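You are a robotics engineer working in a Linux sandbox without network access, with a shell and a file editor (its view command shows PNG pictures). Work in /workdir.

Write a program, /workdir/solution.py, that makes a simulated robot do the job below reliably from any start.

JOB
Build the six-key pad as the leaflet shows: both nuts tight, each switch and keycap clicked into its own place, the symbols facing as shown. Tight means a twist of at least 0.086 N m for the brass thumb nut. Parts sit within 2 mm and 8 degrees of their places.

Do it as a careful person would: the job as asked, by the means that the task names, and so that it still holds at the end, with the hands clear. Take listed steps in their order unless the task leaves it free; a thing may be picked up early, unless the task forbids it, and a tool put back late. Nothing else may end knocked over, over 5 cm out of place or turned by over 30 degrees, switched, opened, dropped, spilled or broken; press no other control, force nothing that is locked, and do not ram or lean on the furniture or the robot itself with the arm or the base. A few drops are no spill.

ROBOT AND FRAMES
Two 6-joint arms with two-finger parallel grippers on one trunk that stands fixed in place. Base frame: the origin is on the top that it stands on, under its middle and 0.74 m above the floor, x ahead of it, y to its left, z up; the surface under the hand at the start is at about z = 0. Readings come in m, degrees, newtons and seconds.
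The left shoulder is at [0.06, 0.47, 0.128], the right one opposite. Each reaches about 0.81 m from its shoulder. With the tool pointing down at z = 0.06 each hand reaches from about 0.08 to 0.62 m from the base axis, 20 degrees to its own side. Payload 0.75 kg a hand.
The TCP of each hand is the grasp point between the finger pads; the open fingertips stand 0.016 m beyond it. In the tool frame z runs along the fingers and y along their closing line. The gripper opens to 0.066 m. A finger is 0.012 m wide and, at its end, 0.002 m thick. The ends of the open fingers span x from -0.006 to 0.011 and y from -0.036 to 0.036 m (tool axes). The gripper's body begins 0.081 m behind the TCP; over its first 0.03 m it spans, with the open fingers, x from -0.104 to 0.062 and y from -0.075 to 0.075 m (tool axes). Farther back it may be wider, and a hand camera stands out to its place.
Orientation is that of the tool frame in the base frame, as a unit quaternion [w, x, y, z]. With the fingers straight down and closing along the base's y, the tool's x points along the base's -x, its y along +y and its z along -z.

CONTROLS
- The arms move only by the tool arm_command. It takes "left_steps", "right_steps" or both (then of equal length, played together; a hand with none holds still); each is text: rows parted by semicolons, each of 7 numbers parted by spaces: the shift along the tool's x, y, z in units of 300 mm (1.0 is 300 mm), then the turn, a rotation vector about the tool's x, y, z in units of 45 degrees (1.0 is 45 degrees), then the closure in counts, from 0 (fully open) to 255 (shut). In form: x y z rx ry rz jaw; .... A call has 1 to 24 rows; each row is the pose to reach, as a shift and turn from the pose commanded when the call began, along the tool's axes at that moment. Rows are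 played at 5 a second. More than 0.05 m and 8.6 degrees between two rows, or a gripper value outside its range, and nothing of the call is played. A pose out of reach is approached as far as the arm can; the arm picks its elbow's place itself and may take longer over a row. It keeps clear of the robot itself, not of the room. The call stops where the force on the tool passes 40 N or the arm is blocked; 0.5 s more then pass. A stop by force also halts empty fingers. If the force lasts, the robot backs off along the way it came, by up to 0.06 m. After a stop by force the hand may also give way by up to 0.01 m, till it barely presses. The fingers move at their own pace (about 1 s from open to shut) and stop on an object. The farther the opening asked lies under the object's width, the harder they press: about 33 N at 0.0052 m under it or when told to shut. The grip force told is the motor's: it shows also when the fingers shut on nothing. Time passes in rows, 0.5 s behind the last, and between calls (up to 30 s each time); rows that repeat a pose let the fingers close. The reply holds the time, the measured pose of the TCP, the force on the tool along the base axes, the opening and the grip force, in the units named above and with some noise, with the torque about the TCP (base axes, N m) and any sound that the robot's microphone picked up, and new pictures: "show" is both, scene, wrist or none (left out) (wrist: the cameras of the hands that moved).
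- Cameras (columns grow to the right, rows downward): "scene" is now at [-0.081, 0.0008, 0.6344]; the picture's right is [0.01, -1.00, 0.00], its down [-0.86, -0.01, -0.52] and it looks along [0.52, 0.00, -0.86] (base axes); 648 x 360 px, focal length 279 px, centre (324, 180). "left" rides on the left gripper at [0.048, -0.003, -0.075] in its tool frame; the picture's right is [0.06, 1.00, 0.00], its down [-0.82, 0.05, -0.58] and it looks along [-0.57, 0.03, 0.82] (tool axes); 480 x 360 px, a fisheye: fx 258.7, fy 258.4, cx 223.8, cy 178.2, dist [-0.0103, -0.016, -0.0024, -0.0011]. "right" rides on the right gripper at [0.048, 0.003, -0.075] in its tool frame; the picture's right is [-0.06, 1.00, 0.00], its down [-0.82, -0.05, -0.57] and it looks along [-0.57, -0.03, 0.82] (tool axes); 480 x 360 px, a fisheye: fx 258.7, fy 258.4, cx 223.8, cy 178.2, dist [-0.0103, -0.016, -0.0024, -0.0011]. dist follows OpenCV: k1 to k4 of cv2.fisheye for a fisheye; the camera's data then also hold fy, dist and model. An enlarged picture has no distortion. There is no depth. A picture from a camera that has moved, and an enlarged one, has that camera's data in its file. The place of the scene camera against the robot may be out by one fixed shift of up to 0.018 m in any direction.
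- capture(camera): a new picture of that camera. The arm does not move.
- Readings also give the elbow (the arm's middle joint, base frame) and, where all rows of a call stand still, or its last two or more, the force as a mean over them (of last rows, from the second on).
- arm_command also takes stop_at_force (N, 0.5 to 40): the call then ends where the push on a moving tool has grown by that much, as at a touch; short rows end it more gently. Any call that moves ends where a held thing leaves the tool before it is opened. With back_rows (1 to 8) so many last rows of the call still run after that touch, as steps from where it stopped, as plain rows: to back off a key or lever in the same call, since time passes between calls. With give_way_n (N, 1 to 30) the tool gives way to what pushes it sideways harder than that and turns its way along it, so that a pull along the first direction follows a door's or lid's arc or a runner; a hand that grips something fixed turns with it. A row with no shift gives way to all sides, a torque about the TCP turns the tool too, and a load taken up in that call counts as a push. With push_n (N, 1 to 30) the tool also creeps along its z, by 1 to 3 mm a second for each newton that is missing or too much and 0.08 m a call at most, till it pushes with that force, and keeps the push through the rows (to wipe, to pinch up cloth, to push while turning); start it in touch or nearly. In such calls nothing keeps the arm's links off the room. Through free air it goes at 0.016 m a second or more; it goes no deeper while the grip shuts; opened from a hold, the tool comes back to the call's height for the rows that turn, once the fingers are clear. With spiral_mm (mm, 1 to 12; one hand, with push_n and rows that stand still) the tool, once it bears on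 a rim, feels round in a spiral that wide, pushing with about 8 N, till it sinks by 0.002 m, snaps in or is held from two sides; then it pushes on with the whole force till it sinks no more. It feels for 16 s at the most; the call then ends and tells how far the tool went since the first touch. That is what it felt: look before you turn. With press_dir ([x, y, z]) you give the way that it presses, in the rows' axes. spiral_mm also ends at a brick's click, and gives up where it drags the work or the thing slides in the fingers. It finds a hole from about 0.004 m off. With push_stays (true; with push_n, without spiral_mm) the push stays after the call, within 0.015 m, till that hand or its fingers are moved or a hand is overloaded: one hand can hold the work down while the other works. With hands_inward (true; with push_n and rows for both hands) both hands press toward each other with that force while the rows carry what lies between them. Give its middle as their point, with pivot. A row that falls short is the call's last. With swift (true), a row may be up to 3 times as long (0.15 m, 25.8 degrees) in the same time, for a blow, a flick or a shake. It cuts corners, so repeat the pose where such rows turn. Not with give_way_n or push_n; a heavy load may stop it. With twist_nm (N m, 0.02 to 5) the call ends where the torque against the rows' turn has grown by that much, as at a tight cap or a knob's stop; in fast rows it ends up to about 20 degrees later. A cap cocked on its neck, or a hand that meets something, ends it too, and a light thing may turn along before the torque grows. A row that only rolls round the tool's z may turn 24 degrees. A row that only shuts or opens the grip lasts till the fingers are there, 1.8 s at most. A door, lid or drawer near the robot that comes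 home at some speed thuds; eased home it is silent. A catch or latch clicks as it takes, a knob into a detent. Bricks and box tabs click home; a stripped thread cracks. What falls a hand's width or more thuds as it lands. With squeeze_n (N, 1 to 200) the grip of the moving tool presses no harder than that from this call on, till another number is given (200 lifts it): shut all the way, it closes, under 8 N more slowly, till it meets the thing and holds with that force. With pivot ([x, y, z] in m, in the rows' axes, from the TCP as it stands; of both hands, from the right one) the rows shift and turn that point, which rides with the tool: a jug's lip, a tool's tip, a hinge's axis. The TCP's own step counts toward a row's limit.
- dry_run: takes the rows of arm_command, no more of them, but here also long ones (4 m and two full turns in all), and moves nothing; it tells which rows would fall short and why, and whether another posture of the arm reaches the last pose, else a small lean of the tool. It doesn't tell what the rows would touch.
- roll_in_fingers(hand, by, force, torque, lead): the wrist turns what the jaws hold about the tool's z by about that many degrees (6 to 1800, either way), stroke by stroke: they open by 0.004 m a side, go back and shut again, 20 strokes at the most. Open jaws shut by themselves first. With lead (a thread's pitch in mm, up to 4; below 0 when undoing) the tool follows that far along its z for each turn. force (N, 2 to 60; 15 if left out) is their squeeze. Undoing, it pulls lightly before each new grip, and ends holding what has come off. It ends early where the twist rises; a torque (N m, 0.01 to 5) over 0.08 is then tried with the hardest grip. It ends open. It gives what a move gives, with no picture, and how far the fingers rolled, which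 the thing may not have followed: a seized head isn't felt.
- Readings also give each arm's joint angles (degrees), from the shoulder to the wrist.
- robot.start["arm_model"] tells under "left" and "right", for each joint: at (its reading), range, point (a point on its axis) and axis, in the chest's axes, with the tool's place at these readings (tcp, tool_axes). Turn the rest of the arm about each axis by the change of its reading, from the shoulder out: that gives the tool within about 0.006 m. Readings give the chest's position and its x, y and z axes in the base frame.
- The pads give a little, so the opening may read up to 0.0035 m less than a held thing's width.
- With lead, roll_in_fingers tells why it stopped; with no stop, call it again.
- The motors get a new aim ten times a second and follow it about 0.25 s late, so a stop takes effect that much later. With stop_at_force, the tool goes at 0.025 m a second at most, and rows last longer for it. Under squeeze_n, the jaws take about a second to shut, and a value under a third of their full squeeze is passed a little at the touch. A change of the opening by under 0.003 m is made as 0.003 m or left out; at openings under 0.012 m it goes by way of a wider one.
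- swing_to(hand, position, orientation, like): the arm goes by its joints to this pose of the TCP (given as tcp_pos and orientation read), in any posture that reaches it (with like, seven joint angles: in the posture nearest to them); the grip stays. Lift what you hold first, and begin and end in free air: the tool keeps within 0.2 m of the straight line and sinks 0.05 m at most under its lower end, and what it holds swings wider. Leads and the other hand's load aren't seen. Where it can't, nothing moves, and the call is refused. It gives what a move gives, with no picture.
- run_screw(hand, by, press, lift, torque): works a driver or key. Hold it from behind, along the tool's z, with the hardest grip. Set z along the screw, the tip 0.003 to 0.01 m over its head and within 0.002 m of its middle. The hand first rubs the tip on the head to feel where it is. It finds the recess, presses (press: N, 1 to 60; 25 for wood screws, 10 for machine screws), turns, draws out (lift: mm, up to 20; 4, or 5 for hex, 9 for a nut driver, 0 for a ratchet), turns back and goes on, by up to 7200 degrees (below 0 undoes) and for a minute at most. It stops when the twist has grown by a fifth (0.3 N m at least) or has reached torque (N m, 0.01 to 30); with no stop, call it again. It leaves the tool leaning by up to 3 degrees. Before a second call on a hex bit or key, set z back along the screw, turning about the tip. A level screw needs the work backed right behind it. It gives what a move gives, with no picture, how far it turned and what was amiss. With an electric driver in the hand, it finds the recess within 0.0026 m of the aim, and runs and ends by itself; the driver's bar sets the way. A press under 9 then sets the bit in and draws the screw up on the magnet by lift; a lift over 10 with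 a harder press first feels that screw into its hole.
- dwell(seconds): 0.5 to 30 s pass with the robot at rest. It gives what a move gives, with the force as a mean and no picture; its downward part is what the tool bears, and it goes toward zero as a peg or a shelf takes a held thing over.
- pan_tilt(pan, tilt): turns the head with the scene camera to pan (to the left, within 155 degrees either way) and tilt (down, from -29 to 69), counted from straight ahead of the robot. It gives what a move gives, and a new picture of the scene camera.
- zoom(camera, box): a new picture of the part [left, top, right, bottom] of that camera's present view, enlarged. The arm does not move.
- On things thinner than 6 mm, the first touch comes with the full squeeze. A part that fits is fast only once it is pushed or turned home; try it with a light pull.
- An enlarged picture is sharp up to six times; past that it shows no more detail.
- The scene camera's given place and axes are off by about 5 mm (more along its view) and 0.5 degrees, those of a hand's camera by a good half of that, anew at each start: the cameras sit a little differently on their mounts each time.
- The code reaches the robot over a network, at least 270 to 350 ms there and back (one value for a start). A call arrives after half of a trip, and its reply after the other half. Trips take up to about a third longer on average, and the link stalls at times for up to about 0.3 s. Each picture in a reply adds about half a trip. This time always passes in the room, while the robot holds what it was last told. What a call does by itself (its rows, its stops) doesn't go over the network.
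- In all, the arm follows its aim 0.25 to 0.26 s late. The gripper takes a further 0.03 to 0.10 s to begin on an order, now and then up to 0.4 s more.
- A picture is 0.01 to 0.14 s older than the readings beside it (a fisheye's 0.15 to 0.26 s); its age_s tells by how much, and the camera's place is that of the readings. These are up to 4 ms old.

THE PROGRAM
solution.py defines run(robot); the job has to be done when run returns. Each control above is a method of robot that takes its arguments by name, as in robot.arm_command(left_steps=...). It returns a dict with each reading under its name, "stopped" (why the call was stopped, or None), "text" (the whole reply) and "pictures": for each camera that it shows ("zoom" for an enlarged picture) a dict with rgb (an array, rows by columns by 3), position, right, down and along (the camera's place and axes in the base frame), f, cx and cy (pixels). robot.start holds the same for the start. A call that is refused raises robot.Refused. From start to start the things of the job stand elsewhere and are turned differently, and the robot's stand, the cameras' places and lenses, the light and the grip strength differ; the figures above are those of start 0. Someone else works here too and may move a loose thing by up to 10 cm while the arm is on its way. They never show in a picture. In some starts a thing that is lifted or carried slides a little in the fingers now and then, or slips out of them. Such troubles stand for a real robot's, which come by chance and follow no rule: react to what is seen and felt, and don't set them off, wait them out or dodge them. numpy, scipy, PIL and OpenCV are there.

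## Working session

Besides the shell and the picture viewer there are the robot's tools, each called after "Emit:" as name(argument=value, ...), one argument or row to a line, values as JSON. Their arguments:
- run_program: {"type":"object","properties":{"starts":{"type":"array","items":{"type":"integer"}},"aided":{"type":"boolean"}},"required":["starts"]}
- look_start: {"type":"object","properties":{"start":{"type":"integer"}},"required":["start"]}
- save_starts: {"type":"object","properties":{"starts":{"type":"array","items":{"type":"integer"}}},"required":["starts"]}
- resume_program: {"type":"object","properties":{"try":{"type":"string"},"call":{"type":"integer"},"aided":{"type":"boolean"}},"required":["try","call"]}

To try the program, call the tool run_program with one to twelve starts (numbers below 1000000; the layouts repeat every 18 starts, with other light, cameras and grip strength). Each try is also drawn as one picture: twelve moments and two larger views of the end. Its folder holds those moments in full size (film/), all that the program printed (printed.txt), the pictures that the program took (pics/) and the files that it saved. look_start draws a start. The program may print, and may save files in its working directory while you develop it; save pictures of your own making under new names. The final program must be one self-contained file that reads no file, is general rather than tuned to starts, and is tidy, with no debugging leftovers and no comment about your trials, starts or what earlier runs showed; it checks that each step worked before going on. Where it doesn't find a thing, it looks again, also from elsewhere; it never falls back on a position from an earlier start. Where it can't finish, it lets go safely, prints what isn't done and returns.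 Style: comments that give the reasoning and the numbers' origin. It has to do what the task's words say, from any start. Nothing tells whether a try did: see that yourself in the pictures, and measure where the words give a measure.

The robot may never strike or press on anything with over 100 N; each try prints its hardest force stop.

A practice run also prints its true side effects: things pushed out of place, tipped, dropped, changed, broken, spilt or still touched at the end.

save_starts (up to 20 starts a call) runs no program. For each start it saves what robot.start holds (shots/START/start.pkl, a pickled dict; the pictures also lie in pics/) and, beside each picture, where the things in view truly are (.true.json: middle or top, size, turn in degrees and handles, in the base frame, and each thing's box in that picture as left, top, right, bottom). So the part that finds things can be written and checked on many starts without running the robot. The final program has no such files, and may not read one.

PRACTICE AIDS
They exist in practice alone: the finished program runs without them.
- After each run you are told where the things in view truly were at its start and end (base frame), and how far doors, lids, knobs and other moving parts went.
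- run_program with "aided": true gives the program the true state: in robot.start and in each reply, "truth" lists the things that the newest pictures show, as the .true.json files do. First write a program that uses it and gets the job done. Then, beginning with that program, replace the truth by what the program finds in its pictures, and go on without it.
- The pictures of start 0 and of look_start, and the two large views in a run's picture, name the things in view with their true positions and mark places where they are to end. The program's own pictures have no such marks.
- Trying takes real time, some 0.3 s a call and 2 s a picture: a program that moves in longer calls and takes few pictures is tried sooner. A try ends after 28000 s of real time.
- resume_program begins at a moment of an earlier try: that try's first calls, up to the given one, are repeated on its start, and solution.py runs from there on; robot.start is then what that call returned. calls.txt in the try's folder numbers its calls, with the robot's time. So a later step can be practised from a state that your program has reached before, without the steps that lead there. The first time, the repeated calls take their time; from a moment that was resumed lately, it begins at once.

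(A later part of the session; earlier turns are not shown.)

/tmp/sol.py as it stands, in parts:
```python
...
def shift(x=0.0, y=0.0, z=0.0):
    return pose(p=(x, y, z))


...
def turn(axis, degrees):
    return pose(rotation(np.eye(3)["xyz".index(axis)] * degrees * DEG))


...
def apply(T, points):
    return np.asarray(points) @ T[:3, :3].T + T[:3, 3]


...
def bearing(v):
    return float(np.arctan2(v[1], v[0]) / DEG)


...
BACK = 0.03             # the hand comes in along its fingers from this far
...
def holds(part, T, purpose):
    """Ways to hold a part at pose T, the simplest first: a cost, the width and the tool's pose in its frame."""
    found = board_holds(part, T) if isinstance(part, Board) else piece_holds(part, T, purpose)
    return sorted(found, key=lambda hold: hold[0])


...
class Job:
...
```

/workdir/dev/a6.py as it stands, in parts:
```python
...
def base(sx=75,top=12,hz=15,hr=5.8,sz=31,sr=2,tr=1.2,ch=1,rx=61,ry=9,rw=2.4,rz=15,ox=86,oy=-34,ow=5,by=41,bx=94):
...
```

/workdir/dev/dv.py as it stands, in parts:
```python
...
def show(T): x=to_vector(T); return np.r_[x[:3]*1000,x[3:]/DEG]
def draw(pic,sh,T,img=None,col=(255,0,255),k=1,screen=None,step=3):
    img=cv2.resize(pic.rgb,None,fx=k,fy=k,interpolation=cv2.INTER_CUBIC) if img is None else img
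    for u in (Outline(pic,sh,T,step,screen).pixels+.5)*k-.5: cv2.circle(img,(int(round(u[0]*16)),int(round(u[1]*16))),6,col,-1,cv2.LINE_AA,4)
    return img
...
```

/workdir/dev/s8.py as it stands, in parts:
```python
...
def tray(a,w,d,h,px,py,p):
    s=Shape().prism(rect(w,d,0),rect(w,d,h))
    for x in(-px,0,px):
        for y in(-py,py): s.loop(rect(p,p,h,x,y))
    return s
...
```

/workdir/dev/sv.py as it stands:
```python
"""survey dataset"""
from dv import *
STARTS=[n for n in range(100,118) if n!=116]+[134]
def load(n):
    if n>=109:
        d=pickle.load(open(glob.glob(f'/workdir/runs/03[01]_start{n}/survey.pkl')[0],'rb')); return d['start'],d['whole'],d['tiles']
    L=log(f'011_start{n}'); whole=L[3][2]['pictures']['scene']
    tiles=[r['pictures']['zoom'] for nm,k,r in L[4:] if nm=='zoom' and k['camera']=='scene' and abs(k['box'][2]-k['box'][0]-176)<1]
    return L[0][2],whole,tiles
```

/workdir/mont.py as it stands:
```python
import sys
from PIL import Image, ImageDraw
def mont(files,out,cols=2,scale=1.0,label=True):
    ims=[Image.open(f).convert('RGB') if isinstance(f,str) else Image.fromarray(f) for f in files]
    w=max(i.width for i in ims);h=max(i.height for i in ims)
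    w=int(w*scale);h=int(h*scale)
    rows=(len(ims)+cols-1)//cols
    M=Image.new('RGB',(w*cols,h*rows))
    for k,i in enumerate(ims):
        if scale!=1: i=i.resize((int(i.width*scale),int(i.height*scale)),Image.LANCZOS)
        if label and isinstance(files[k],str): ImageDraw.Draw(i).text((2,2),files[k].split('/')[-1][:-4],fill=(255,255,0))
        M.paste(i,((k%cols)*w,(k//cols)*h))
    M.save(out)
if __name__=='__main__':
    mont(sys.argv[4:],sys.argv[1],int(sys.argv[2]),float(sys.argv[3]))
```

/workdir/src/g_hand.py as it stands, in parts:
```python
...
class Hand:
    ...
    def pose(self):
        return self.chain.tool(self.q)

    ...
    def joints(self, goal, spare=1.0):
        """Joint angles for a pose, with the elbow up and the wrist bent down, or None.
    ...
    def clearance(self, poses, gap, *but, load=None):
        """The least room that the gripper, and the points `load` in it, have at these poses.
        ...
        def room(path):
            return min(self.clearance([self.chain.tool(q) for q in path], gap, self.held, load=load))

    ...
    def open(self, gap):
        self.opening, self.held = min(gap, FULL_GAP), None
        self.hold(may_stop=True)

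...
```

View /tmp/m.png

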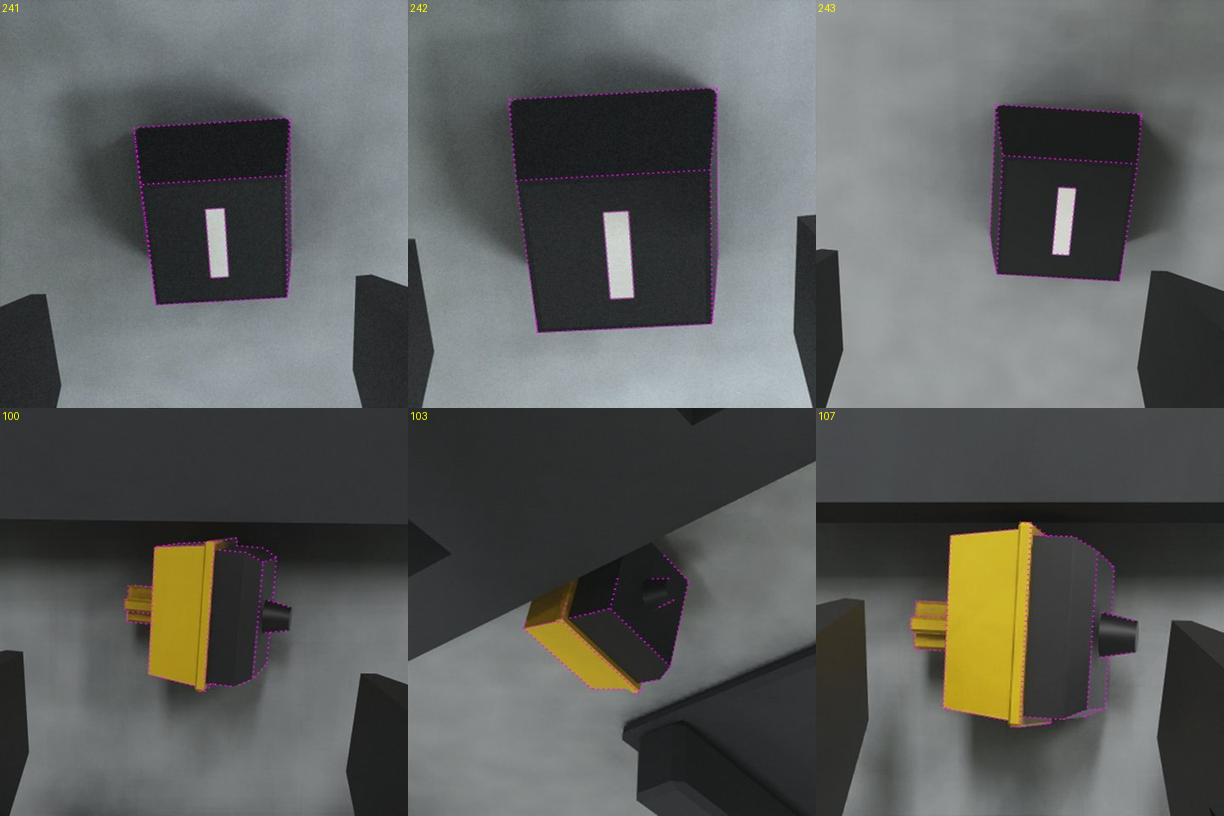

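```bash
cd /workdir && grep -c "neither hand can get" runs/0[3-5]*/printed.txt | grep -v ":0"; echo; for r in 044 055 058; do cat runs/${r}_*/printed.txt | grep -v "pad is built\|^sim" | sed 's/^[0-9]*s //' | cut -c1-110; done | sort | uniq -c | sort -rn; cat src/e_things.py
```

```text
runs/032_start107/printed.txt:2
runs/034_start107/printed.txt:3
runs/034_start110/printed.txt:5
runs/039_start102/printed.txt:1
runs/039_start104/printed.txt:1
runs/039_start109/printed.txt:2
runs/039_start117/printed.txt:1
runs/042_start121/printed.txt:2
runs/042_start129/printed.txt:4
runs/042_start130/printed.txt:1
runs/042_start152/printed.txt:7
runs/058_start262/printed.txt:5

      6 The red switch: it is not home.
      5 The yellow switch: neither hand can get at it.
      3 The circuit board: stopped in row 4 (left hand): the held thing left the tool; the commanded pose is now the m
      2 The orange keycap: it is not home.
      2 The left thumb nut: the pad does not show around its seat.
      1 The yellow switch: it is not where it was last seen.
      1 The switch plate: a straight move leaves the arm's reach.
      1 The red switch: it does not show at its seat.
      1 The purple switch: stopped in row 4 (left hand): the held thing left the tool; the commanded pose is now the m
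      1 The pink keycap: it is not home.
      1 The circuit board: the pad does not show around its seat.
      1 The circuit board: stopped in row 8 (left hand): the held thing left the tool; the commanded pose is now the m
      1 The circuit board: stopped in row 1 (left hand): the held thing left the tool; the commanded pose is now the m
      1 The brown switch: it is not where it was last seen.
      1 The blue switch: stopped in row 3 (left hand): the held thing left the tool; the commanded pose is now the mea
      1 The black keycap: stopped in row 3 (right hand): the force on the tool passed its limit at 51 N (the readings 
      1 Not fitted: red switch, yellow switch, blue switch, brown switch, green switch, purple switch, white keycap, t
      1 Giving up: the red switch cannot be fitted.
from d_arm import *


# ---------------------------------------------------------------- the things of the job

class Trouble(Exception):
    """A step did not work out; the text says what was seen or felt."""


class Jam(Exception):
    """Something is stuck so that going on would mean forcing it."""


class Thing:
    """Something on the table. `pose` is where it was last seen, and None while it is missing.

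    A part has a `seat` in the pad's frame, and looks the same at so many `turns` about its z.
    """

    def __init__(self, name, shape, seat=None, turns=1):
        self.name, self.shape, self.seat, self.turns = name, shape, seat, turns
        self.pose, self.mounted = None, False
        self.fast = False       # it has clicked in, or has been screwed tight
        self.bad_grasps, self.bad_leads = [], []    # tool poses that failed; poses that a close look did not bear out

    def lying(self, x, y, yaw, tilted=0.0, level=0.0):
        T = shift(x, y) @ turn("z", yaw) @ turn("y", tilted)
        return shift(z=level - apply(T, self.shape.corners)[:, 2].min()) @ T

    def settled(self, T):
        """The pose that it tips into when it is let go at pose T on the bare table."""
        rest = min(self.rests, key=lambda rest: abs(rest - tilt(T)))
        R = rotation(unit(np.cross((0, 0, 1), T[:3, 2])) * (rest - tilt(T)) * DEG) @ T[:3, :3]
        T = pose(R, apply(T, self.middle) - R @ self.middle)
        return shift(z=-apply(T, self.shape.corners)[:, 2].min()) @ T

    def like(self, T, other):
        """Of the poses that look the same as T, the one nearest to the other."""
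        R = T[:3, :3].T @ other[:3, :3]
        yaw = bearing((R[0, 0] + R[1, 1], R[1, 0] - R[0, 1]))
        return T @ turn("z", yaw - wrap(yaw, 360 / self.turns))

    def facings(self, T):
        """The poses that only a symbol tells from T."""
        return [T]

    def standing(self, pad):
        """How far a part is beside its seat and above it, where that is worst."""
        seat = pad @ self.seat
        moved = apply(inverse(seat) @ self.like(self.pose, seat), self.marks) - self.marks
        return np.linalg.norm(moved[:, :2], axis=1).max(), moved[:, 2].max()

    def sits(self, pad, under, within=1.8 * MM):
        aside, height = self.standing(pad)
        return aside < within and -2 * MM < height < under

    def is_home(self, pad):
        return self.fast

    def by_seat(self, pad):
        """Whether it was last seen on its seat or just over it."""
        return self.pose is not None and distance(self.pose, pad @ self.seat) < self.entry + 4 * MM


# For each kind of part: its `width` (mm) between the jaws, their `squeeze` (N), and the tilts at
# which it can lie (`rests`). Heights count from its seat: it meets its stud, hole or stem at `entry`
# and is lowered freely to `landing`; under `caught` it has gone in, and under `home` it is all the way.

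class Board(Thing):
    """The fingertips may pinch it at `places` (x, y, the jaws' turn, width) and at `depths` (mm)."""

    width, squeeze, rests, home = 32.0, 25, (0.0,), 2.6 * MM      # the nuts draw it down the rest of the way
    middle, marks = (0, 0, 0), rect(150, 16, 0) * MM

    def __init__(self, name, shape, bottom, turns, places, depths):
        super().__init__(name, shape, shift(z=bottom * MM), turns)
        self.entry = (STUD_TOP - bottom) * MM
        self.landing, self.caught = self.entry - 5 * MM, self.entry - 2.5 * MM
        self.places, self.depths = places, depths
        # The plate looks the same end for end, yet takes switches only one way round. So it is
        # followed from how the kit is laid out, with the boards' fronts toward the robot.
        self.heading = turn("z", -90)

    def is_home(self, pad):
        return self.sits(pad, self.home)


class Piece(Thing):
    """A nut, switch or keycap. `paint` holds points of its faces that bear its colour.

    To seat it, the fingertips reach down to its height `tips`; else they pinch it at its `middle`.
    """

    marks = rect(10, 10, 0) * MM

    def __init__(self, name, shape, seat, turns, colour):
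        super().__init__(name, shape, seat, turns)
        self.colour = np.array(colour, float)

    def guesses(self, point, level, tilts):
        """Poses on a level at these tilts, turned every way, with the middle over a point."""
        poses = []
        for tilted in tilts:
            for yaw in range(0, 360 if tilted % 180 else self.repeat, 15):
                T = self.lying(0, 0, yaw, tilted, level)
                poses.append(shift(*(point - apply(T, self.middle))[:2]) @ T)
        return poses


class Nut(Piece):
    width, squeeze, rests, repeat = 18.0, 30, (0.0, 90.0, 180.0), 1
    entry, landing, caught, home = np.array([STUD_TOP - PLATE_TOP, 3.8, 5.0, 0.8]) * MM
    middle, tips, blank = (0, 0, 7.5 * MM), 4 * MM, nut_shape()
    paint = np.r_[ring(6, NUT_HEIGHT, n=12), ring(9, 8, n=12)] * MM


class Switch(Piece):
    width, squeeze, rests, repeat = 15.0, 25, (101.0, 32.0, 138.0), 90
    entry, landing, caught = np.array([4.9, 4.0, 2.3]) * MM
    middle, tips, blank = (0, 0, 0.6 * MM), 2.5 * MM, switch_shape()
    paint = np.array([apply(turn("z", a), (7.02, y, 3.9)) for a in range(0, 360, 90) for y in range(-4, 5, 2)]) * MM


class Cap(Piece):
    width, squeeze, rests, repeat = 17.5, 25, (0.0, 96.5, 180.0), 90
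    entry, landing, caught = np.array([STEM_TOP - HOUSING_TOP, 1.5, 2.5]) * MM
    middle, tips, blank = (0, 0, 5.5 * MM), 3 * MM, cap_shape()
    paint = np.r_[rect(12, 12, CAP_HEIGHT), ring(6.5, CAP_HEIGHT, n=4), ring(8.38, 5.5, n=4)] * MM
    face = np.array([(x, y, CAP_HEIGHT + 0.1) for x, y in product(np.linspace(-6, 6, 30), repeat=2)]) * MM

    def __init__(self, name, symbol, seat, turns, colour):
        super().__init__(name, cap_shape(symbol), seat, turns, colour)
        self.ink = np.array([any(cv2.pointPolygonTest(outline[:, :2].astype(np.float32), (x, y), False) > 0
                                 for outline in symbol) for x, y, _ in self.face / MM])

    def facings(self, T):
        return [T @ turn("z", yaw) for yaw in range(0, 360 // self.turns, 90)]


# Keys from left to right, as in the leaflet, with their colours where the table's grey is 100.
SWITCHES = {"red": (104, 33, 31), "yellow": (114, 94, 28), "blue": (32, 51, 94),
            "brown": (67, 41, 31), "green": (31, 79, 47), "purple": (69, 40, 87)}
CAPS = {"white": (147, 141, 136), "teal": (27, 88, 86), "grey": (75, 76, 77),
        "orange": (137, 73, 30), "black": (27, 28, 27), "pink": (146, 98, 114)}
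BRASS = (87, 61, 21)


def kit():
    """The parts in the order of the leaflet's steps, each with its seat in the pad's frame."""
    top = PLATE_TOP * MM
    # The board's tab, from x = -60 to -26, is in the jaws' way but can be pinched itself.
    across, tab = [(x, 0, 0, 32) for x in range(-56, 57, 14)], (-43, 27, 90, 34)
    parts = [Board("circuit board", board_shape(), SEAT_Z, 1, across[3:] + [tab], (-2, -1, 0)),
             Board("switch plate", plate_shape(), SEAT_Z + BOARD_THICK, 2, across, (1.2, 2.4, 3.5))]
    parts += [Nut(side + " thumb nut", Nut.blank, shift(x * MM, 0, top), 360, BRASS)
              for side, x in zip(("left", "right"), STUD_X)]
    parts += [Switch(name + " switch", Switch.blank, shift(x * MM, 0, top), 4, colour)
              for (name, colour), x in zip(SWITCHES.items(), KEY_X)]
    parts += [Cap(name + " keycap", SYMBOLS[name], shift(x * MM, 0, top + HOUSING_TOP * MM),
                  {"orange": 4, "black": 2, "pink": 4}.get(name, 1), colour)
              for (name, colour), x in zip(CAPS.items(), KEY_X)]
    return parts


def robot_shape(start):
    """The robot's parts that stand on the table: both arms' feet and the camera's mast."""
    s = Shape().solid(ring(52, 0, n=12), ring(52, 50, n=12)).solid(ring(42, 50, n=12), ring(42, 92, n=12))
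    s.solid(ring(21, 92, n=12), ring(24, 400, -70, n=12))
    for side in ("left", "right"):
        x, y, _ = Chain(start, side).points[0] / MM
        s.solid(*(np.r_[rect(204, 90, z, x, y), rect(90, 204, z, x, y)] for z in (0, 20)))
        s.solid(ring(68, 20, x, y, 12), ring(68, 85, x, y, 12))
        s.solid(*(rect(140, 110, z, x - 150, y) for z in (0, 70)))
    return s


class Room:
    """All that is known of the table and the things on it."""

    def __init__(self, start):
        self.robot = Thing("robot", robot_shape(start))
        self.robot.pose = np.eye(4)
        self.leaflet, self.tray = Thing("leaflet", leaflet_shape()), Thing("tray", tray_shape(), turns=2)
        self.stands = [Thing("stand", stand_shape(), turns=2) for _ in range(2)]
        self.base, self.parts = Thing("base", base_shape()), kit()

    def things(self, *but):
        for part in self.parts:
            if part.mounted and self.base.pose is not None:
                part.pose = self.base.pose @ part.seat
        everything = [self.robot, self.leaflet, self.tray, *self.stands, self.base, *self.parts]
        return [thing for thing in everything if thing.pose is not None and thing not in but]

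    def pad(self, base=True, keys=True):
        """The base with what has been mounted on it, as one shape.

        The plate has about 1 mm of play on the studs, so a close look uses the base's edges or those of
        the plate's top and the keys. The layers between would give rows of like-looking edges.
        """
        shape = Shape()
        for part in self.parts:
            if part.mounted:
                shape.add(part.shape, part.seat, edges=keys and not isinstance(part, Nut))
        shape.edges = shape.edges[shape.edges[:, [2, 5]].min(1) > (PLATE_TOP - 0.1) * MM]
        return shape.add(self.base.shape, edges=base)

    def screen(self, point, radius, *but):
        """What may hide something within `radius` of a point."""
        screen = Shape()
        for thing in self.things(*but):
            if thing.shape.clearance(apply(inverse(thing.pose), [point]))[0] < radius + 0.04:
                screen.add(thing.shape, thing.pose, edges=False)
        return screen

    def clearance(self, points, *but, limit=0.03):
        """How far each point stays from all things but the given ones, up to `limit`."""
        gaps = np.full(len(points), limit)
        for thing in self.things(*but):
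            local = apply(inverse(thing.pose), points)
            corners = thing.shape.corners
            close = ((local > corners.min(0) - limit) & (local < corners.max(0) + limit)).all(1)
            if close.any():
                gaps[close] = np.minimum(gaps[close], thing.shape.clearance(local[close]))
        return gaps
```

```bash
cd /workdir && ls -d runs/*start2 runs/*start116 runs/*start133 shots/2 shots/116 shots/133 2>/dev/null; python - <<'E'
import glob,cv2,numpy as np
for d in sorted(glob.glob('runs/*start2')+glob.glob('runs/*start116')+glob.glob('runs/*start133')+glob.glob('shots/2')+glob.glob('shots/116')+glob.glob('shots/133')):
    fs=sorted(glob.glob(d+'/pics/*.png'))
    print(d,len(fs))
    for f in fs[:3]+fs[-2:]:
        im=cv2.imread(f); b=cv2.blur(im.astype(np.float32),(31,31))
        print('   ',f.split('/')[-1],im.shape,'mean %.2f sd %.2f max %d blur-sd %.3f'%(im.mean(),im.std(),im.max(),b.std((0,1)).mean()))
E
```

```text
runs/006_start2
runs/030_start116
runs/032_start2
runs/042_start133
shots/2
runs/006_start2 38
    000_left.png (360, 480, 3) mean 19.51 sd 2.87 max 25 blur-sd 2.307
    000_right.png (360, 480, 3) mean 21.62 sd 3.38 max 30 blur-sd 2.626
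    000_scene.png (360, 648, 3) mean 22.36 sd 3.04 max 248 blur-sd 2.261
    073_scene.png (360, 648, 3) mean 22.33 sd 2.89 max 36 blur-sd 2.268
    074_scene.png (360, 648, 3) mean 22.34 sd 2.89 max 36 blur-sd 2.267
runs/030_start116 10
    000_left.png (360, 480, 3) mean 17.17 sd 4.05 max 218 blur-sd 2.190
    000_right.png (360, 480, 3) mean 18.63 sd 2.97 max 26 blur-sd 2.136
    000_scene.png (360, 648, 3) mean 20.38 sd 2.46 max 202 blur-sd 0.961
    011_zoom.png (360, 648, 3) mean 20.31 sd 0.76 max 24 blur-sd 0.047
    012_zoom.png (360, 648, 3) mean 20.31 sd 0.76 max 24 blur-sd 0.050
runs/032_start2 34
    000_left.png (360, 480, 3) mean 19.51 sd 2.87 max 25 blur-sd 2.307
    000_right.png (360, 480, 3) mean 21.62 sd 3.38 max 30 blur-sd 2.626
    000_scene.png (360, 648, 3) mean 22.36 sd 3.04 max 248 blur-sd 2.261
    035_zoom.png (360, 648, 3) mean 22.25 sd 1.79 max 31 blur-sd 0.113
    036_scene.png (360, 648, 3) mean 22.33 sd 2.90 max 37 blur-sd 2.272
runs/042_start133 34
    000_left.png (360, 480, 3) mean 17.01 sd 2.57 max 21 blur-sd 2.077
    000_right.png (360, 480, 3) mean 13.13 sd 2.43 max 21 blur-sd 1.449
    000_scene.png (360, 648, 3) mean 18.62 sd 1.89 max 28 blur-sd 0.472
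    035_zoom.png (360, 648, 3) mean 18.61 sd 1.83 max 27 blur-sd 0.112
    036_scene.png (360, 648, 3) mean 18.62 sd 1.89 max 27 blur-sd 0.485
shots/2 3
    000_left.png (360, 480, 3) mean 19.51 sd 2.87 max 25 blur-sd 2.307
    000_right.png (360, 480, 3) mean 21.62 sd 3.38 max 30 blur-sd 2.626
    000_scene.png (360, 648, 3) mean 22.36 sd 3.04 max 248 blur-sd 2.261
    000_right.png (360, 480, 3) mean 21.62 sd 3.38 max 30 blur-sd 2.626
    000_scene.png (360, 648, 3) mean 22.36 sd 3.04 max 248 blur-sd 2.261
```

```bash
cd /workdir && sed -n 1,40p runs/058_start262/trace.txt | cut -c1-170; sed -n 1,80p dev/mock.py
```

```text
[   3    5.2] travel left [300.  451.2 190. ] [  5. -21. 116.  -0.  85.   5.]
[   5   10.2] travel right [ 300.  -451.2  190. ] [  5. -21. 116.   0.  85.   5.]
[  12   10.2] cal 2 0.3 max 0.3 []
[  15   18.0] fingers [ 38.92  -0.15 -89.12]
[  17   23.0] travel left [292.66 118.56  88.99] [57. 16. 93.  0. 71.  0.]
[  19   24.3] cal 3 0.1 max 0.3 [array([-0.39,  0.06, -0.15,  2.63, -0.88,  3.94])]
[  20   27.8] travel left [299.27 114.98  91.88] [ 66.  16.  95. -22.  71. -35.]
[  22   29.1] cal 4 0.1 max 0.3 [array([-0.77,  0.  , -0.2 ,  3.09, -0.54,  3.13])]
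[  23   33.8] travel left [365.72  89.31  78.88] [  50.   44.   50.    2.  104. -111.]
[  25   35.1] cal 5 0.8 max 0.8 [array([-0.6 ,  0.21,  0.28,  3.39, -0.89,  3.43])]
[  26   38.5] travel left [346.28  70.72  88.99] [  55.   28.   73.   -3.   79. -156.]
[  28   39.8] cal 6 0.7 max 1.2 [array([-0.75,  0.45,  0.2 ,  3.26, -0.77,  3.12])]
[  30   47.5] travel left [282.79 133.47  76.84] [ 57.   5. 112.  -3.  49.  -3.]
[  32   48.8] cal 7 0.5 max 1.5 [array([-0.99,  0.18,  0.46,  2.96, -0.72,  2.75])]
[  33   52.2] travel left [263.58 117.22  74.37] [ 61.   3. 116.  -4.  41.  44.]
[  35   53.5] cal 8 0.7 max 1.5 [array([-0.86,  0.54,  0.52,  2.97, -0.8 ,  3.03])]
[  36   57.9] travel left [308.57  57.    91.88] [55. 38. 57.  9. 99. 93.]
[  38   59.2] cal 9 0.9 max 2.9 [array([-0.74,  0.49,  0.38,  2.93, -0.75,  3.3 ])]
[  39   63.4] travel left [302.36  49.53  87.84] [ 65.  24.  80. -12.  72. 156.]
[  41   64.6] cal 10 1.0 max 2.5 [array([-0.68,  0.45,  0.3 ,  2.99, -0.7 ,  3.36])]
[  43   72.7] travel left [300.  451.2 190. ] [  6. -21. 116.  -3.  87.   2.]
[  46   74.9] fingers [ 44.16   3.71 -88.3 ]
[  48   80.6] travel right [272.85  -1.31 143.03] [66. 34. 53.  0. 93. -1.]
[  50   81.8] cal 11 0.3 max 2.5 [array([-0.79, -0.3 ,  0.07,  3.56, -0.57, -6.44])]
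[  51   86.3] travel right [300.58  63.33  90.77] [ 60.  58.  20.  14. 100.  50.]
[  53   87.6] cal 12 0.3 max 2.5 [array([-0.85, -0.12, -0.18,  3.71, -0.43, -6.51])]
[  54   91.9] travel right [293.13  44.2   78.99] [67. 35. 65. -4. 66.  7.]
[  56   93.2] cal 13 0.3 max 2.5 [array([-0.97,  0.  ,  0.03,  3.92, -0.71, -6.82])]
[  57   97.1] travel right [313.3   39.43  77.46] [ 65.  32.  73.  -4.  56. -38.]
[  59   98.3] cal 14 0.6 max 2.5 [array([-0.99, -0.38,  0.01,  4.01, -0.9 , -6.92])]
[  60  104.5] travel right [ 300.  -451.2  190. ] [  6. -21. 116.  -4.  86.  12.]
[  67  104.5]   again tray [-0. -0.  0.  0.  0. -0.]
[  67  104.5] survey missing [] base [312.67  95.89   0.     0.     0.   -89.97]
[  74  104.5]   again tray [-0. -0.  0.  0.  0.  0.]
[  74  104.5]   again stand [-0.  0. -0.  0. -0.  0.]
[  74  104.5]   again stand [-0.  0. -0.  0.  0.  0.]
[  74  104.5]   again circuit board [ 0. -0.  0. -0. -0. -0.]
[  74  104.5]   again switch plate [-0.  0. -0. -0. -0. -0.]
[  74  104.5]   again left thumb nut [-0. -0. -0. -0.  0. -0.]
[  74  104.5]   again right thumb nut [ 0.  0. -0. -0.  0.  0.]
"""kinematic mock: no vision, perfect arm"""
import trial
from trial import *
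from sv import load,STARTS
POSES=pickle.load(open('/workdir/dev/poses.pkl','rb'))
class Refused(Exception): pass
class Mock:
    Refused=Refused
    def __init__(s,n):
        s.start=load(n)[0]; s.ch={k:Chain(s.start,k) for k in('left','right')}; s.t=0
        s.q={k:np.array(s.start[k+'_joint angles'])[JOINTS] for k in s.ch}; s.order={k:reading(s.start,k) for k in s.ch}; s.gap={k:66 for k in s.ch}; s.width=15; s.turned=0; s.worst=1; s.pressing=False
    def reply(s,text='',stopped=None):
        r={'text':text,'stopped':stopped,'time':s.t,'pictures':{'zoom':s.start['pictures']['left']}}
        for k,c in s.ch.items():
            q=s.q[k]; T=c.tool(q); x,y,z,w=Rotation.from_matrix(T[:3,:3]).as_quat()
            r.update({k+'_tcp_pos':T[:3,3],k+'_orientation':[w,x,y,z],k+'_joint angles':np.insert(q,2,0),k+'_finger_gap':s.gap[k]*MM,k+'_wrist_force':[0,0,0],k+'_wrist_torque':[0,0,.25*(s.turned>2500)]})
        return r
    def arm_command(s,left_steps=None,right_steps=None,**o):
        k='left' if left_steps else 'right'; rows=np.array([[float(v) for v in r.split()] for r in (left_steps or right_steps).split(';')]); c=s.ch[k]
        assert len(rows)<=24; last=s.order[k]; q=s.q[k]; q0=q
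        for r in rows:
            T=s.order[k]@from_vector(r[:6]*((.3,)*3+(45*DEG,)*3))
            assert distance(T,last)<.05 and (angle(T,last)<8.6 or angle(T,last)<24 and abs(T[:3,2]@last[:3,2])>.99999),(distance(T,last),angle(T,last))
            q=c.solve(T,q); assert q is not None; assert (q>c.limits[:,0]).all() and (q<c.limits[:,1]).all(),q; last=T
        s.order[k]=last; sag,fr=c.slack(q); d=q+sag-q0; s.q[k]=q0+d-np.clip(d,-fr,fr); s.t+=len(rows)*.2+.85
        s.gap[k]=66*(1-rows[-1,6]/255) if rows[-1,6]<255 else s.width
        if 'twist_nm' in o:
            s.turned+=abs(q[5]-q0[5])
            if s.turned>2500: s.order[k]=c.tool(s.q[k]); return s.reply('','torque')
        if 'spiral_mm' in o: s.order[k]=c.tool(s.q[k])
        return s.reply('heard: snap' if s.gap[k]<17.2 and s.gap[k]!=17 and s.q[k] is not None and o.get('may') is None and s.pressing else '')
    def dry_run(s,**k): return {'text':'every row is in reach'}
    def dwell(s,seconds): s.t+=seconds+.35; return s.reply()
    def zoom(s,**k): s.t+=.5; return s.reply()
    capture=pan_tilt=zoom
    def swing_to(s,hand,position,orientation):
        w,x,y,z=orientation; s.order[hand]=pose(Rotation.from_quat([x,y,z,w]).as_matrix(),position); s.t+=1.5; return s.reply()
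def body(R):
    job=Job(R); room=job.room; n=N[0]
    for x,T in zip([room.leaflet,room.tray,*room.stands,room.base,*room.parts],POSES[n]): x.pose=T.copy()
    for p in room.parts[2:4]: p.pose=flat(p.pose)
    for p in room.parts[:2]:
        if p.pose[2,3]>.008 and tilt(p.pose)<3: p.pose[2,3]=.014
    job.park()
    for h in job.hands:
        sg=[]; sight_landmark(h,sg); print(h.side,len(sg),end=' '); h.park()
    job.survey=job.memorise=lambda **k:job.park(); i_sight.believable=lambda *a:True
    job.build(room.parts); job.park(); print('done',n,end=' ')
N=[0]
def setup():
    def bf(pic,shape,stages,screen,passes=0,good=0): G=stages[0][0]; return Fit(G[len(G)//3 if len(G)%3==0 and len(G)<13 else len(G)//2],1,100)
    i_sight.best_fit=k_job.best_fit=bf; trial.overlay=lambda *a:0
    i_sight.refine=lambda pic,sh,T,*a:Fit(T,1,100); trial.col=lambda p:''
    i_sight.symbol_match=k_job.symbol_match=lambda *a:0
    i_sight.search_closely=lambda *a:Fit(np.eye(4),1); i_sight.calibrate=lambda s:np.zeros(1); i_sight.Sighting=lambda *a:None; k_job.calibrate=lambda s:np.zeros(1)
    def close(hand,part,grasp,width,o=j_skills.close_on): M[0].width=width-1; o(hand,part,grasp,width)
    k_job.close_on=close
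    def ins(hand,seat,o=j_skills.insert): M[0].turned=0; return o(hand,seat)
    k_job.insert=ins
M=[0]
if __name__=='__main__':
    n=int(sys.argv[1]); N[0]=n; os.makedirs('/tmp/mock%d'%n,exist_ok=True); os.chdir('/tmp/mock%d'%n); os.makedirs('ov',exist_ok=True); setup(); M[0]=Mock(n)
    _p=trial.patch
    trial.patch=lambda name,*a,**k:None if name=='calibrate' else _p(name,*a,**k)
    def pr(s,goal,*a,**k):
        M[0].pressing=a[-1]>9; s.glide(shift(z=(-1.0*(a[-1]>9) if isinstance(s.held,Nut) else -(s.held.landing/MM-.5)*(a[-1]<9))*MM)@goal); M[0].pressing=False
    Hand.press=pr
    trial.main(M[0],body)
```

```bash
cd /workdir && sed -n 1,120p src/b_shapes.py; grep -n "def tray_shape" -A28 src/b_shapes.py; grep -n "def find_again" -A32 src/f_survey.py; cat dev/dv.py
```

```text
from a_geometry import *


# ---------------------------------------------------------------- wire models

def rect(w, d, z, x=0.0, y=0.0):
    return np.array([[x + w / 2, y + d / 2, z], [x - w / 2, y + d / 2, z],
                     [x - w / 2, y - d / 2, z], [x + w / 2, y - d / 2, z]])


def ring(r, z, x=0.0, y=0.0, n=24):
    a = np.arange(n) * 2 * np.pi / n
    return np.c_[x + r * np.cos(a), y + r * np.sin(a), np.full(n, z)]


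class Shape:
    """What a camera can see of a thing: straight edges, and convex solids that hide edges.

    Built in millimetres, kept in metres. An edge is a row of its two ends and, on a round
    wall, the normals of the two facets beside it: such an edge shows only on the outline.
    """

    def __init__(self):
        self.edges = np.zeros((0, 12))
        self.solids, self.hulls = [], []      # each solid's planes, and its corners
        self.corners = np.zeros((0, 3))

    @property
    def radius(self):
        return np.linalg.norm(self.edges[:, :3], axis=1).max()

    def line(self, a, b, normals=(0,) * 6):
        self.edges = np.r_[self.edges, [np.r_[np.multiply(a, MM), np.multiply(b, MM), normals]]]
        return self

    def loop(self, points):
        for a, b in zip(points, np.roll(points, -1, 0)):
            self.line(a, b)
        return self

    def solid(self, *outlines):
        points = np.concatenate(outlines) * MM
        self.solids.append(np.unique(ConvexHull(points).equations.round(7), axis=0))
        self.hulls.append(points)
        self.corners = np.r_[self.corners, points]
        return self

    def prism(self, low, high, smooth=False, loops=(True, True)):
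        self.solid(low, high)
        for outline, drawn in zip((low, high), loops):
            if drawn:
                self.loop(outline)
        n = unit(np.cross(np.roll(low, -1, 0) - low, high - low))
        for i in range(len(low)):
            self.line(low[i], high[i], np.r_[n[i - 1], n[i]] if smooth else (0,) * 6)
        return self

    def box(self, w, d, bottom, top, x=0.0, y=0.0, loops=(True, True)):
        return self.prism(rect(w, d, bottom, x, y), rect(w, d, top, x, y), loops=loops)

    def add(self, other, T=np.eye(4), edges=True):
        """Joins another shape at pose T; without its edges it only hides things."""
        R = T[:3, :3]
        if edges:
            e = other.edges
            moved = np.c_[apply(T, e[:, :3]), apply(T, e[:, 3:6]), e[:, 6:9] @ R.T, e[:, 9:] @ R.T]
            self.edges = np.r_[self.edges, moved]
            self.corners = np.r_[self.corners, apply(T, other.corners)]
        self.solids += [planes @ inverse(T) for planes in other.solids]
        return self

    def hides(self, points, eye):
        """Which of the points are hidden from the eye (both in the shape's frame)."""
        hidden = np.zeros(len(points), bool)
        for planes in self.solids:
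            # Clip each line of sight against the solid, shrunk so that its own edges stay out.
            depth = points @ planes[:, :3].T + planes[:, 3] + 0.06 * MM
            rate = (eye - points) @ planes[:, :3].T
            rate[np.abs(rate) < 1e-12] = 1e-12
            t = -depth / rate
            hidden |= np.where(rate < 0, t, 0).max(1).clip(0) < np.where(rate > 0, t, 1).min(1).clip(None, 1)
        return hidden

    def samples(self, step):
        """Points along all edges, no more than `step` apart."""
        return np.concatenate([np.linspace(a, b, int(np.linalg.norm(a - b) / step) + 2)[1:]
                               for a, b in zip(self.edges[:, :3], self.edges[:, 3:6])])

    def clearance(self, points):
        """How far each point stays outside the solids, at least; negative inside one."""
        return np.min([(points @ planes[:, :3].T + planes[:, 3]).max(1) for planes in self.solids], axis=0)


# All sizes (mm) were measured by fitting these models to enlarged hand-camera pictures.
# The pad's frame: origin under the base's middle, x along the row of keys, orange stripe at -y.
STUD_X = (-75.0, 75.0)
KEY_X = tuple(19.0 * (i - 2.5) for i in range(6))
DECK_Z, SEAT_Z, STUD_TOP = 15.0, 19.0, 31.0
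BOARD_THICK, PLATE_THICK, NUT_HEIGHT, CAP_HEIGHT = 1.6, 5.0, 12.0, 11.0
HOUSING_TOP, STEM_TOP = 6.65, 10.93
PLATE_TOP = SEAT_Z + BOARD_THICK + PLATE_THICK


def rounded(w, d, r, z):
    arc = ring(r, 0, n=16)
    return np.array([corner + arc[(4 * i + k) % 16]
                     for i, corner in enumerate(rect(w - 2 * r, d - 2 * r, z)) for k in range(5)])


def base_shape():
    foot, rim, deck = rounded(189.8, 83.9, 8, 1), rounded(189.8, 83.9, 8, 12), rounded(186.2, 80.1, 6.5, DECK_Z)
    s = Shape().solid(foot, rim, deck)
    # The chamfer's edges count only against the table: the near ones are faint and mislead.
    for i in range(len(rim)):
        wall, chamfer = (unit(np.cross(rim[i] - rim[i - 1], up)) for up in ((0, 0, 1), deck[i] - rim[i]))
        s.line(rim[i - 1], rim[i], np.r_[wall, chamfer]).line(deck[i - 1], deck[i], np.r_[chamfer, 0, 0, 1])
    for y in (-9, 9):
        s.box(120, 3.1, DECK_Z, 18.7, y=y)
    for x in STUD_X:
        s.prism(ring(6.03, DECK_Z, x, n=6), ring(6.03, 18.9, x, n=6))
203:def tray_shape():
204-    s = Shape().box(134, 84, 0, 12)
205-    for x in (-46, 0, 46):
206-        s.loop(rect(14.4, 14.4, 12, x, -24)).loop(rect(14.4, 14.4, 12, x, 24))
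207-    return s
208-
209-
210-def stand_shape():
211-    s = Shape().box(129, 50, 0, 3, loops=(False, True))
212-    for x in (-57.5, 57.5):
213-        s.box(7.7, 49.5, 3, 14, x, loops=(False, True))
214-    return s
215-
216-
217-def leaflet_shape():
218-    """An A3 card that leans back by 30 degrees; origin in the middle of its foot, x to its back."""
219-    face = np.array([(0, 211, 0), (0, -211, 0), (151, -211, 261.5), (151, 211, 261.5)])
220-    return Shape().loop(face).solid(face, face[:2] + (200, 0, 0))
221-
222-
223-# The tool's frame has its origin between the very ends of the fingers, as found by touching the table.
224-
225-def both_fingers(gap, *points):
226-    """Points of a finger (y outward from its pad) on both sides, at an opening of `gap` mm."""
227-    return [np.array([(x, side * (gap / 2 + y), z) for x, y, z in points]) for side in (-1, 1)]
228-
229-
230-def finger_shape(gap):
231-    """The fingers' outline near their tips, as the hand's camera sees it."""
186:def find_again(view, room, thing):
187-    """The pose of a thing that a top view shows within a few millimetres of where it was, or None."""
188-    shape, own, reach, yaws = thing.shape, [], 5 * MM, (0,)
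189-    if thing is room.base:
190-        # One key further along, the pad still fits fairly well, so the search has to reach the better place.
191-        shape, own, reach, yaws = room.pad(), [part for part in room.parts if part.mounted], 0.05, range(-8, 9, 2)
192-    point = thing.pose[:3, 3]
193-    patch = view.around(point, shape.radius + reach + 0.015)
194-    if min(patch.width, patch.height) < 20:
195-        return None
196-    prior = near(3 * MM, 3) if thing in room.parts else resting(0.5 * MM, 0.2)
197-    fit = search(patch, shape, [swivel(thing.pose, yaw) for yaw in yaws], reach, MM, prior,
198-                 room.screen(point, shape.radius, thing, *own))
199-    if isinstance(thing, Piece):
200-        colour = colour_seen(view, table_colour(view, room.things()), thing, fit.pose)
201-        if colour_misfit(colour, thing.colour) > 2:
202-            return None
203-    if fit.share < 0.55:
204-        return None
205-    return fit.pose if thing in room.parts else flat(fit.pose)
206-
207-
208-def find_leaflet(view, room):
209-    guesses = [shift(0.48) @ turn("z", yaw) for yaw in range(-30, 31, 2)]
210-    room.leaflet.pose = search(view, room.leaflet.shape, guesses, 0.2, 3 * MM, resting(6 * MM, 0.5)).pose
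211-
212-
213-def find_landmarks(view, room, head):
214-    """Finds the base and the tray, which tell the scene camera's height and tilt, and their sightings."""
215-    room.base.pose = room.tray.pose = None
216-    find_leaflet(view, room)
217-    sightings, stance = [], inverse(head.correction) @ view.pose
218-    for thing in (room.base, room.tray):
"""dev helpers"""
import sys,pickle,json,glob,os
sys.path.insert(0,'/workdir/src')
from c_vision import *
np.set_printoptions(precision=2,suppress=True,linewidth=200)
def show(T): x=to_vector(T); return np.r_[x[:3]*1000,x[3:]/DEG]
def draw(pic,sh,T,img=None,col=(255,0,255),k=1,screen=None,step=3):
    img=cv2.resize(pic.rgb,None,fx=k,fy=k,interpolation=cv2.INTER_CUBIC) if img is None else img
    for u in (Outline(pic,sh,T,step,screen).pixels+.5)*k-.5: cv2.circle(img,(int(round(u[0]*16)),int(round(u[1]*16))),6,col,-1,cv2.LINE_AA,4)
    return img
def grid(imgs,out,cols=3,scale=1):
    h=max(i.shape[0] for i in imgs);w=max(i.shape[1] for i in imgs);M=np.zeros((h*((len(imgs)+cols-1)//cols),w*cols,3),np.uint8)
    for k,i in enumerate(imgs): M[k//cols*h:k//cols*h+i.shape[0],k%cols*w:k%cols*w+i.shape[1]]=i
    if scale!=1: M=cv2.resize(M,None,fx=scale,fy=scale,interpolation=cv2.INTER_AREA)
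    cv2.imwrite('/workdir/pics/'+out,M[...,::-1])
def log(run): return pickle.load(open(glob.glob(f'/workdir/runs/{run}*/log.pkl')[0],'rb'))
def truth(n):
    out={}
    for m in (n%18,n%18+18,n%18+36):
        for f in glob.glob(f'/workdir/shots/{m}/pics/*.true.json'):
            for t in json.load(open(f))['things']:
                k=t['name']
                if k in out and np.linalg.norm(np.subtract(out[k]['centre'],t['centre']))>.01: k+='2'
                out[k]=t
    return out
def tcp(r,s):
    q=r[s+'_orientation']; return pose(Rotation.from_quat([*q[1:],q[0]]).as_matrix(),r[s+'_tcp_pos'])
def bundle(groups,make,par,free,rounds=(4,3,2),prior=None,pw=0.3,screen=None):
    """groups: list of dict(pics=[(pic,arg)],T=pose,T0=); make(arg,**par)->Shape. Linearised joint solve."""
    for r in rounds:
        for it in range(2):
            H=np.eye(len(free))*pw**2; g=np.zeros(len(free)); back=[]; shares=[]
            for G in groups:
                Js=[];Ps=[];rs=[];ws=[]
                for pic,arg in G['pics']:
                    sh=make(arg,**par); o=Outline(pic,sh,G['T'],screen=G.get('screen'))
                    if len(o.points)<5: continue
                    o.match(r); res,J=o.misfit(G['T']); e=sh.edges[o.edge]; d=e[:,3:6]-e[:,:3]; t=((o.points-e[:,:3])*d).sum(1)/(d*d).sum(1)
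                    cols=[]
                    for k in free:
                        key=(str(arg),k)
                        e2=make(arg,**{**par,k:par[k]+1e-3}).edges[o.edge]
                        dp=(e2[:,:3]+(e2[:,3:6]-e2[:,:3])*t[:,None]-o.points)/1e-3
                        cols.append((J[:,:3]*dp).sum(1))
                    Js.append(J);Ps.append(np.stack(cols,1));rs.append(res);ws.append(o.weights/(1+(res/max(.5,r*.3))**2)); shares.append(np.mean((np.abs(res)<1)*np.minimum(1,o.weights/.4)))
                J,P,res,w=map(np.concatenate,(Js,Ps,rs,ws))
                L=np.diag(1/np.array(prior or (.05,.05,.05,1,1,1))**2)*10
                A=J.T@(J*w[:,None])+L; b=J.T@(res*w)-(L@to_vector(inverse(G['T0'])@G['T']) if 'T0' in G else 0); Bm=J.T@(P*w[:,None]); Ai=np.linalg.inv(A)
                H+=P.T@(P*w[:,None])-Bm.T@Ai@Bm; g+=P.T@(res*w)-Bm.T@Ai@b; back.append((Ai,b,Bm))
            x=np.linalg.solve(H,g); par={**par,**{k:par[k]+v for k,v in zip(free,x)}}
            for G,(Ai,b,Bm) in zip(groups,back): G['T']=G['T']@from_vector(Ai@(b-Bm@x))
    print({k:(round(float(par[k]),2),round(float(s),2)) for k,s in zip(free,np.sqrt(np.diag(np.linalg.inv(H))))},'share',np.round(np.percentile(shares,[0,25,50,100]),2))
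    return par
```

```bash
cd /workdir/dev && cat > t262.py <<'E'
import trial
from trial import *
from sv import load
from scipy.spatial import HalfspaceIntersection
n,pic,shape,st,screen,fit=pickle.load(open('/workdir/runs/058_start262/ov/100.pkl','rb'))
def boxpose(P):
    side=P[np.abs(P[:,2])<.01]; a=side[0]; 
    b=[p for p in side if abs(p[:3]@a[:3])<.1][0]
    oa=[p for p in side if p[:3]@a[:3]<-.9][0]; ob=[p for p in side if p[:3]@b[:3]<-.9][0]
    wa=-(a[3]+oa[3]); wb=-(b[3]+ob[3]); c=a[:3]*(oa[3]-a[3])/2+b[:3]*(ob[3]-b[3])/2
    ax=a if wa>wb else b
    return shift(*c[:2])@turn('z',bearing(ax[:3])),max(wa,wb),min(wa,wb)
found=[]
for P in screen.solids:
    if (np.abs(P[:,2])<.01).sum()>=4 and (np.abs(P[:,2])>.99).sum()>=2:
        try: T,w,d=boxpose(P)
        except Exception: continue
        print(show(T),w,d); found.append((T,w,d))
class R:
    start=load(100)[0]; Refused=Exception
    def dry_run(s,**k): return {'text':''}
job=Job(R()); room=job.room
for h in job.hands: h.adrift=False
room.tray.pose=[T for T,w,d in found if abs(w-.134)<1e-3][0]; room.stands[0].pose=[T for T,w,d in found if abs(w-.129)<1e-3][0]
room.base.pose=shift(.3108,.0974)@turn('z',-91)
part=room.parts[5]; part.pose=fit.pose; print(show(part.pose))
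rows=[]
T=part.pose; T=shift(z=-apply(T,part.shape.corners)[:,2].min())@T
for cost,width,tool in holds(part,T,'move'):
    h=job.hands[0]; goal=T@tool; before=goal@shift(z=-BACK)
    rm,hh=h.clearance([goal,pose(goal[:3,:3],(goal[:3,3]+before[:3,3])/2),before],width+5,part)
    rows.append((round(rm*1e3,2),round(hh*1e3,2),round(cost,1),round(width,1),h.joints(goal) is not None,show(tool)[:3]))
for r in sorted(rows,key=lambda r:-r[0])[:14]: print(r)
for k in (100,103,107):
    n,pic,shape,st,screen,fit=pickle.load(open('/workdir/runs/058_start262/ov/%d.pkl'%k,'rb'))
    pic.rgb=cv2.imread('/workdir/runs/058_start262/ov/%d.jpg'%k)[...,::-1].copy()
    im=draw(pic,room.tray.shape,room.tray.pose,col=(0,255,0)); im=draw(pic,room.stands[0].shape,room.stands[0].pose,img=im,col=(0,255,255)); cv2.imwrite('/tmp/t%d.png'%k,im[...,::-1])
E
OMP_NUM_THREADS=1 python t262.py; cd ..; python mont.py /tmp/m.png 3 0.85 /tmp/t100.png /tmp/t103.png /tmp/t107.png
```

```text
[258.12 295.95   0.     0.     0.   -89.98] 0.134 0.08399999999999999
[361.45 305.52   0.     0.     0.   -89.94] 0.129 0.050000000000000044
[361.51 248.02   0.     0.     0.     0.06] 0.04949999999999999 0.007699999999999985
[361.38 363.02   0.     0.     0.     0.06] 0.04949999999999999 0.007699999999999985
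[308.25 263.45   7.48  79.96  74.8  -66.02]
(0.34, 1.32, 7.4, 18.7, True, array([ 4.04, -1.83,  2.25]))
(0.12, 1.32, 7.4, 18.7, True, array([ 4.04, -1.83,  2.25]))
(0.09, 0.79, 9.2, 18.7, True, array([ 3.58, -2.65,  2.17]))
(0.09, 0.79, 9.2, 18.7, True, array([ 3.58, -2.65,  2.17]))
(0.01, 2.13, 6.4, 18.7, True, array([ 4.33, -0.94,  2.31]))
(-0.69, 11.31, np.float64(9.0), np.float64(15.1), True, array([-3.44,  0.02, -0.04]))
(-0.69, 11.31, np.float64(9.0), np.float64(15.1), True, array([-3.44,  0.02, -0.04]))
(-0.69, 11.31, np.float64(15.0), np.float64(18.1), True, array([-3.44,  0.02, -0.04]))
(-0.69, 11.31, np.float64(15.0), np.float64(18.1), True, array([-3.44,  0.02, -0.04]))
(-0.69, 11.31, np.float64(15.0), np.float64(18.1), True, array([-3.44,  0.02, -0.04]))
(-0.69, 11.31, np.float64(15.0), np.float64(18.1), True, array([-3.44,  0.02, -0.04]))
(-0.69, 11.31, np.float64(20.2), np.float64(20.7), True, array([-3.44,  0.02, -0.04]))
(-0.69, 11.31, np.float64(20.2), np.float64(20.7), True, array([-3.44,  0.02, -0.04]))
(-0.69, 11.31, np.float64(20.2), np.float64(20.7), True, array([-3.44,  0.02, -0.04]))
```

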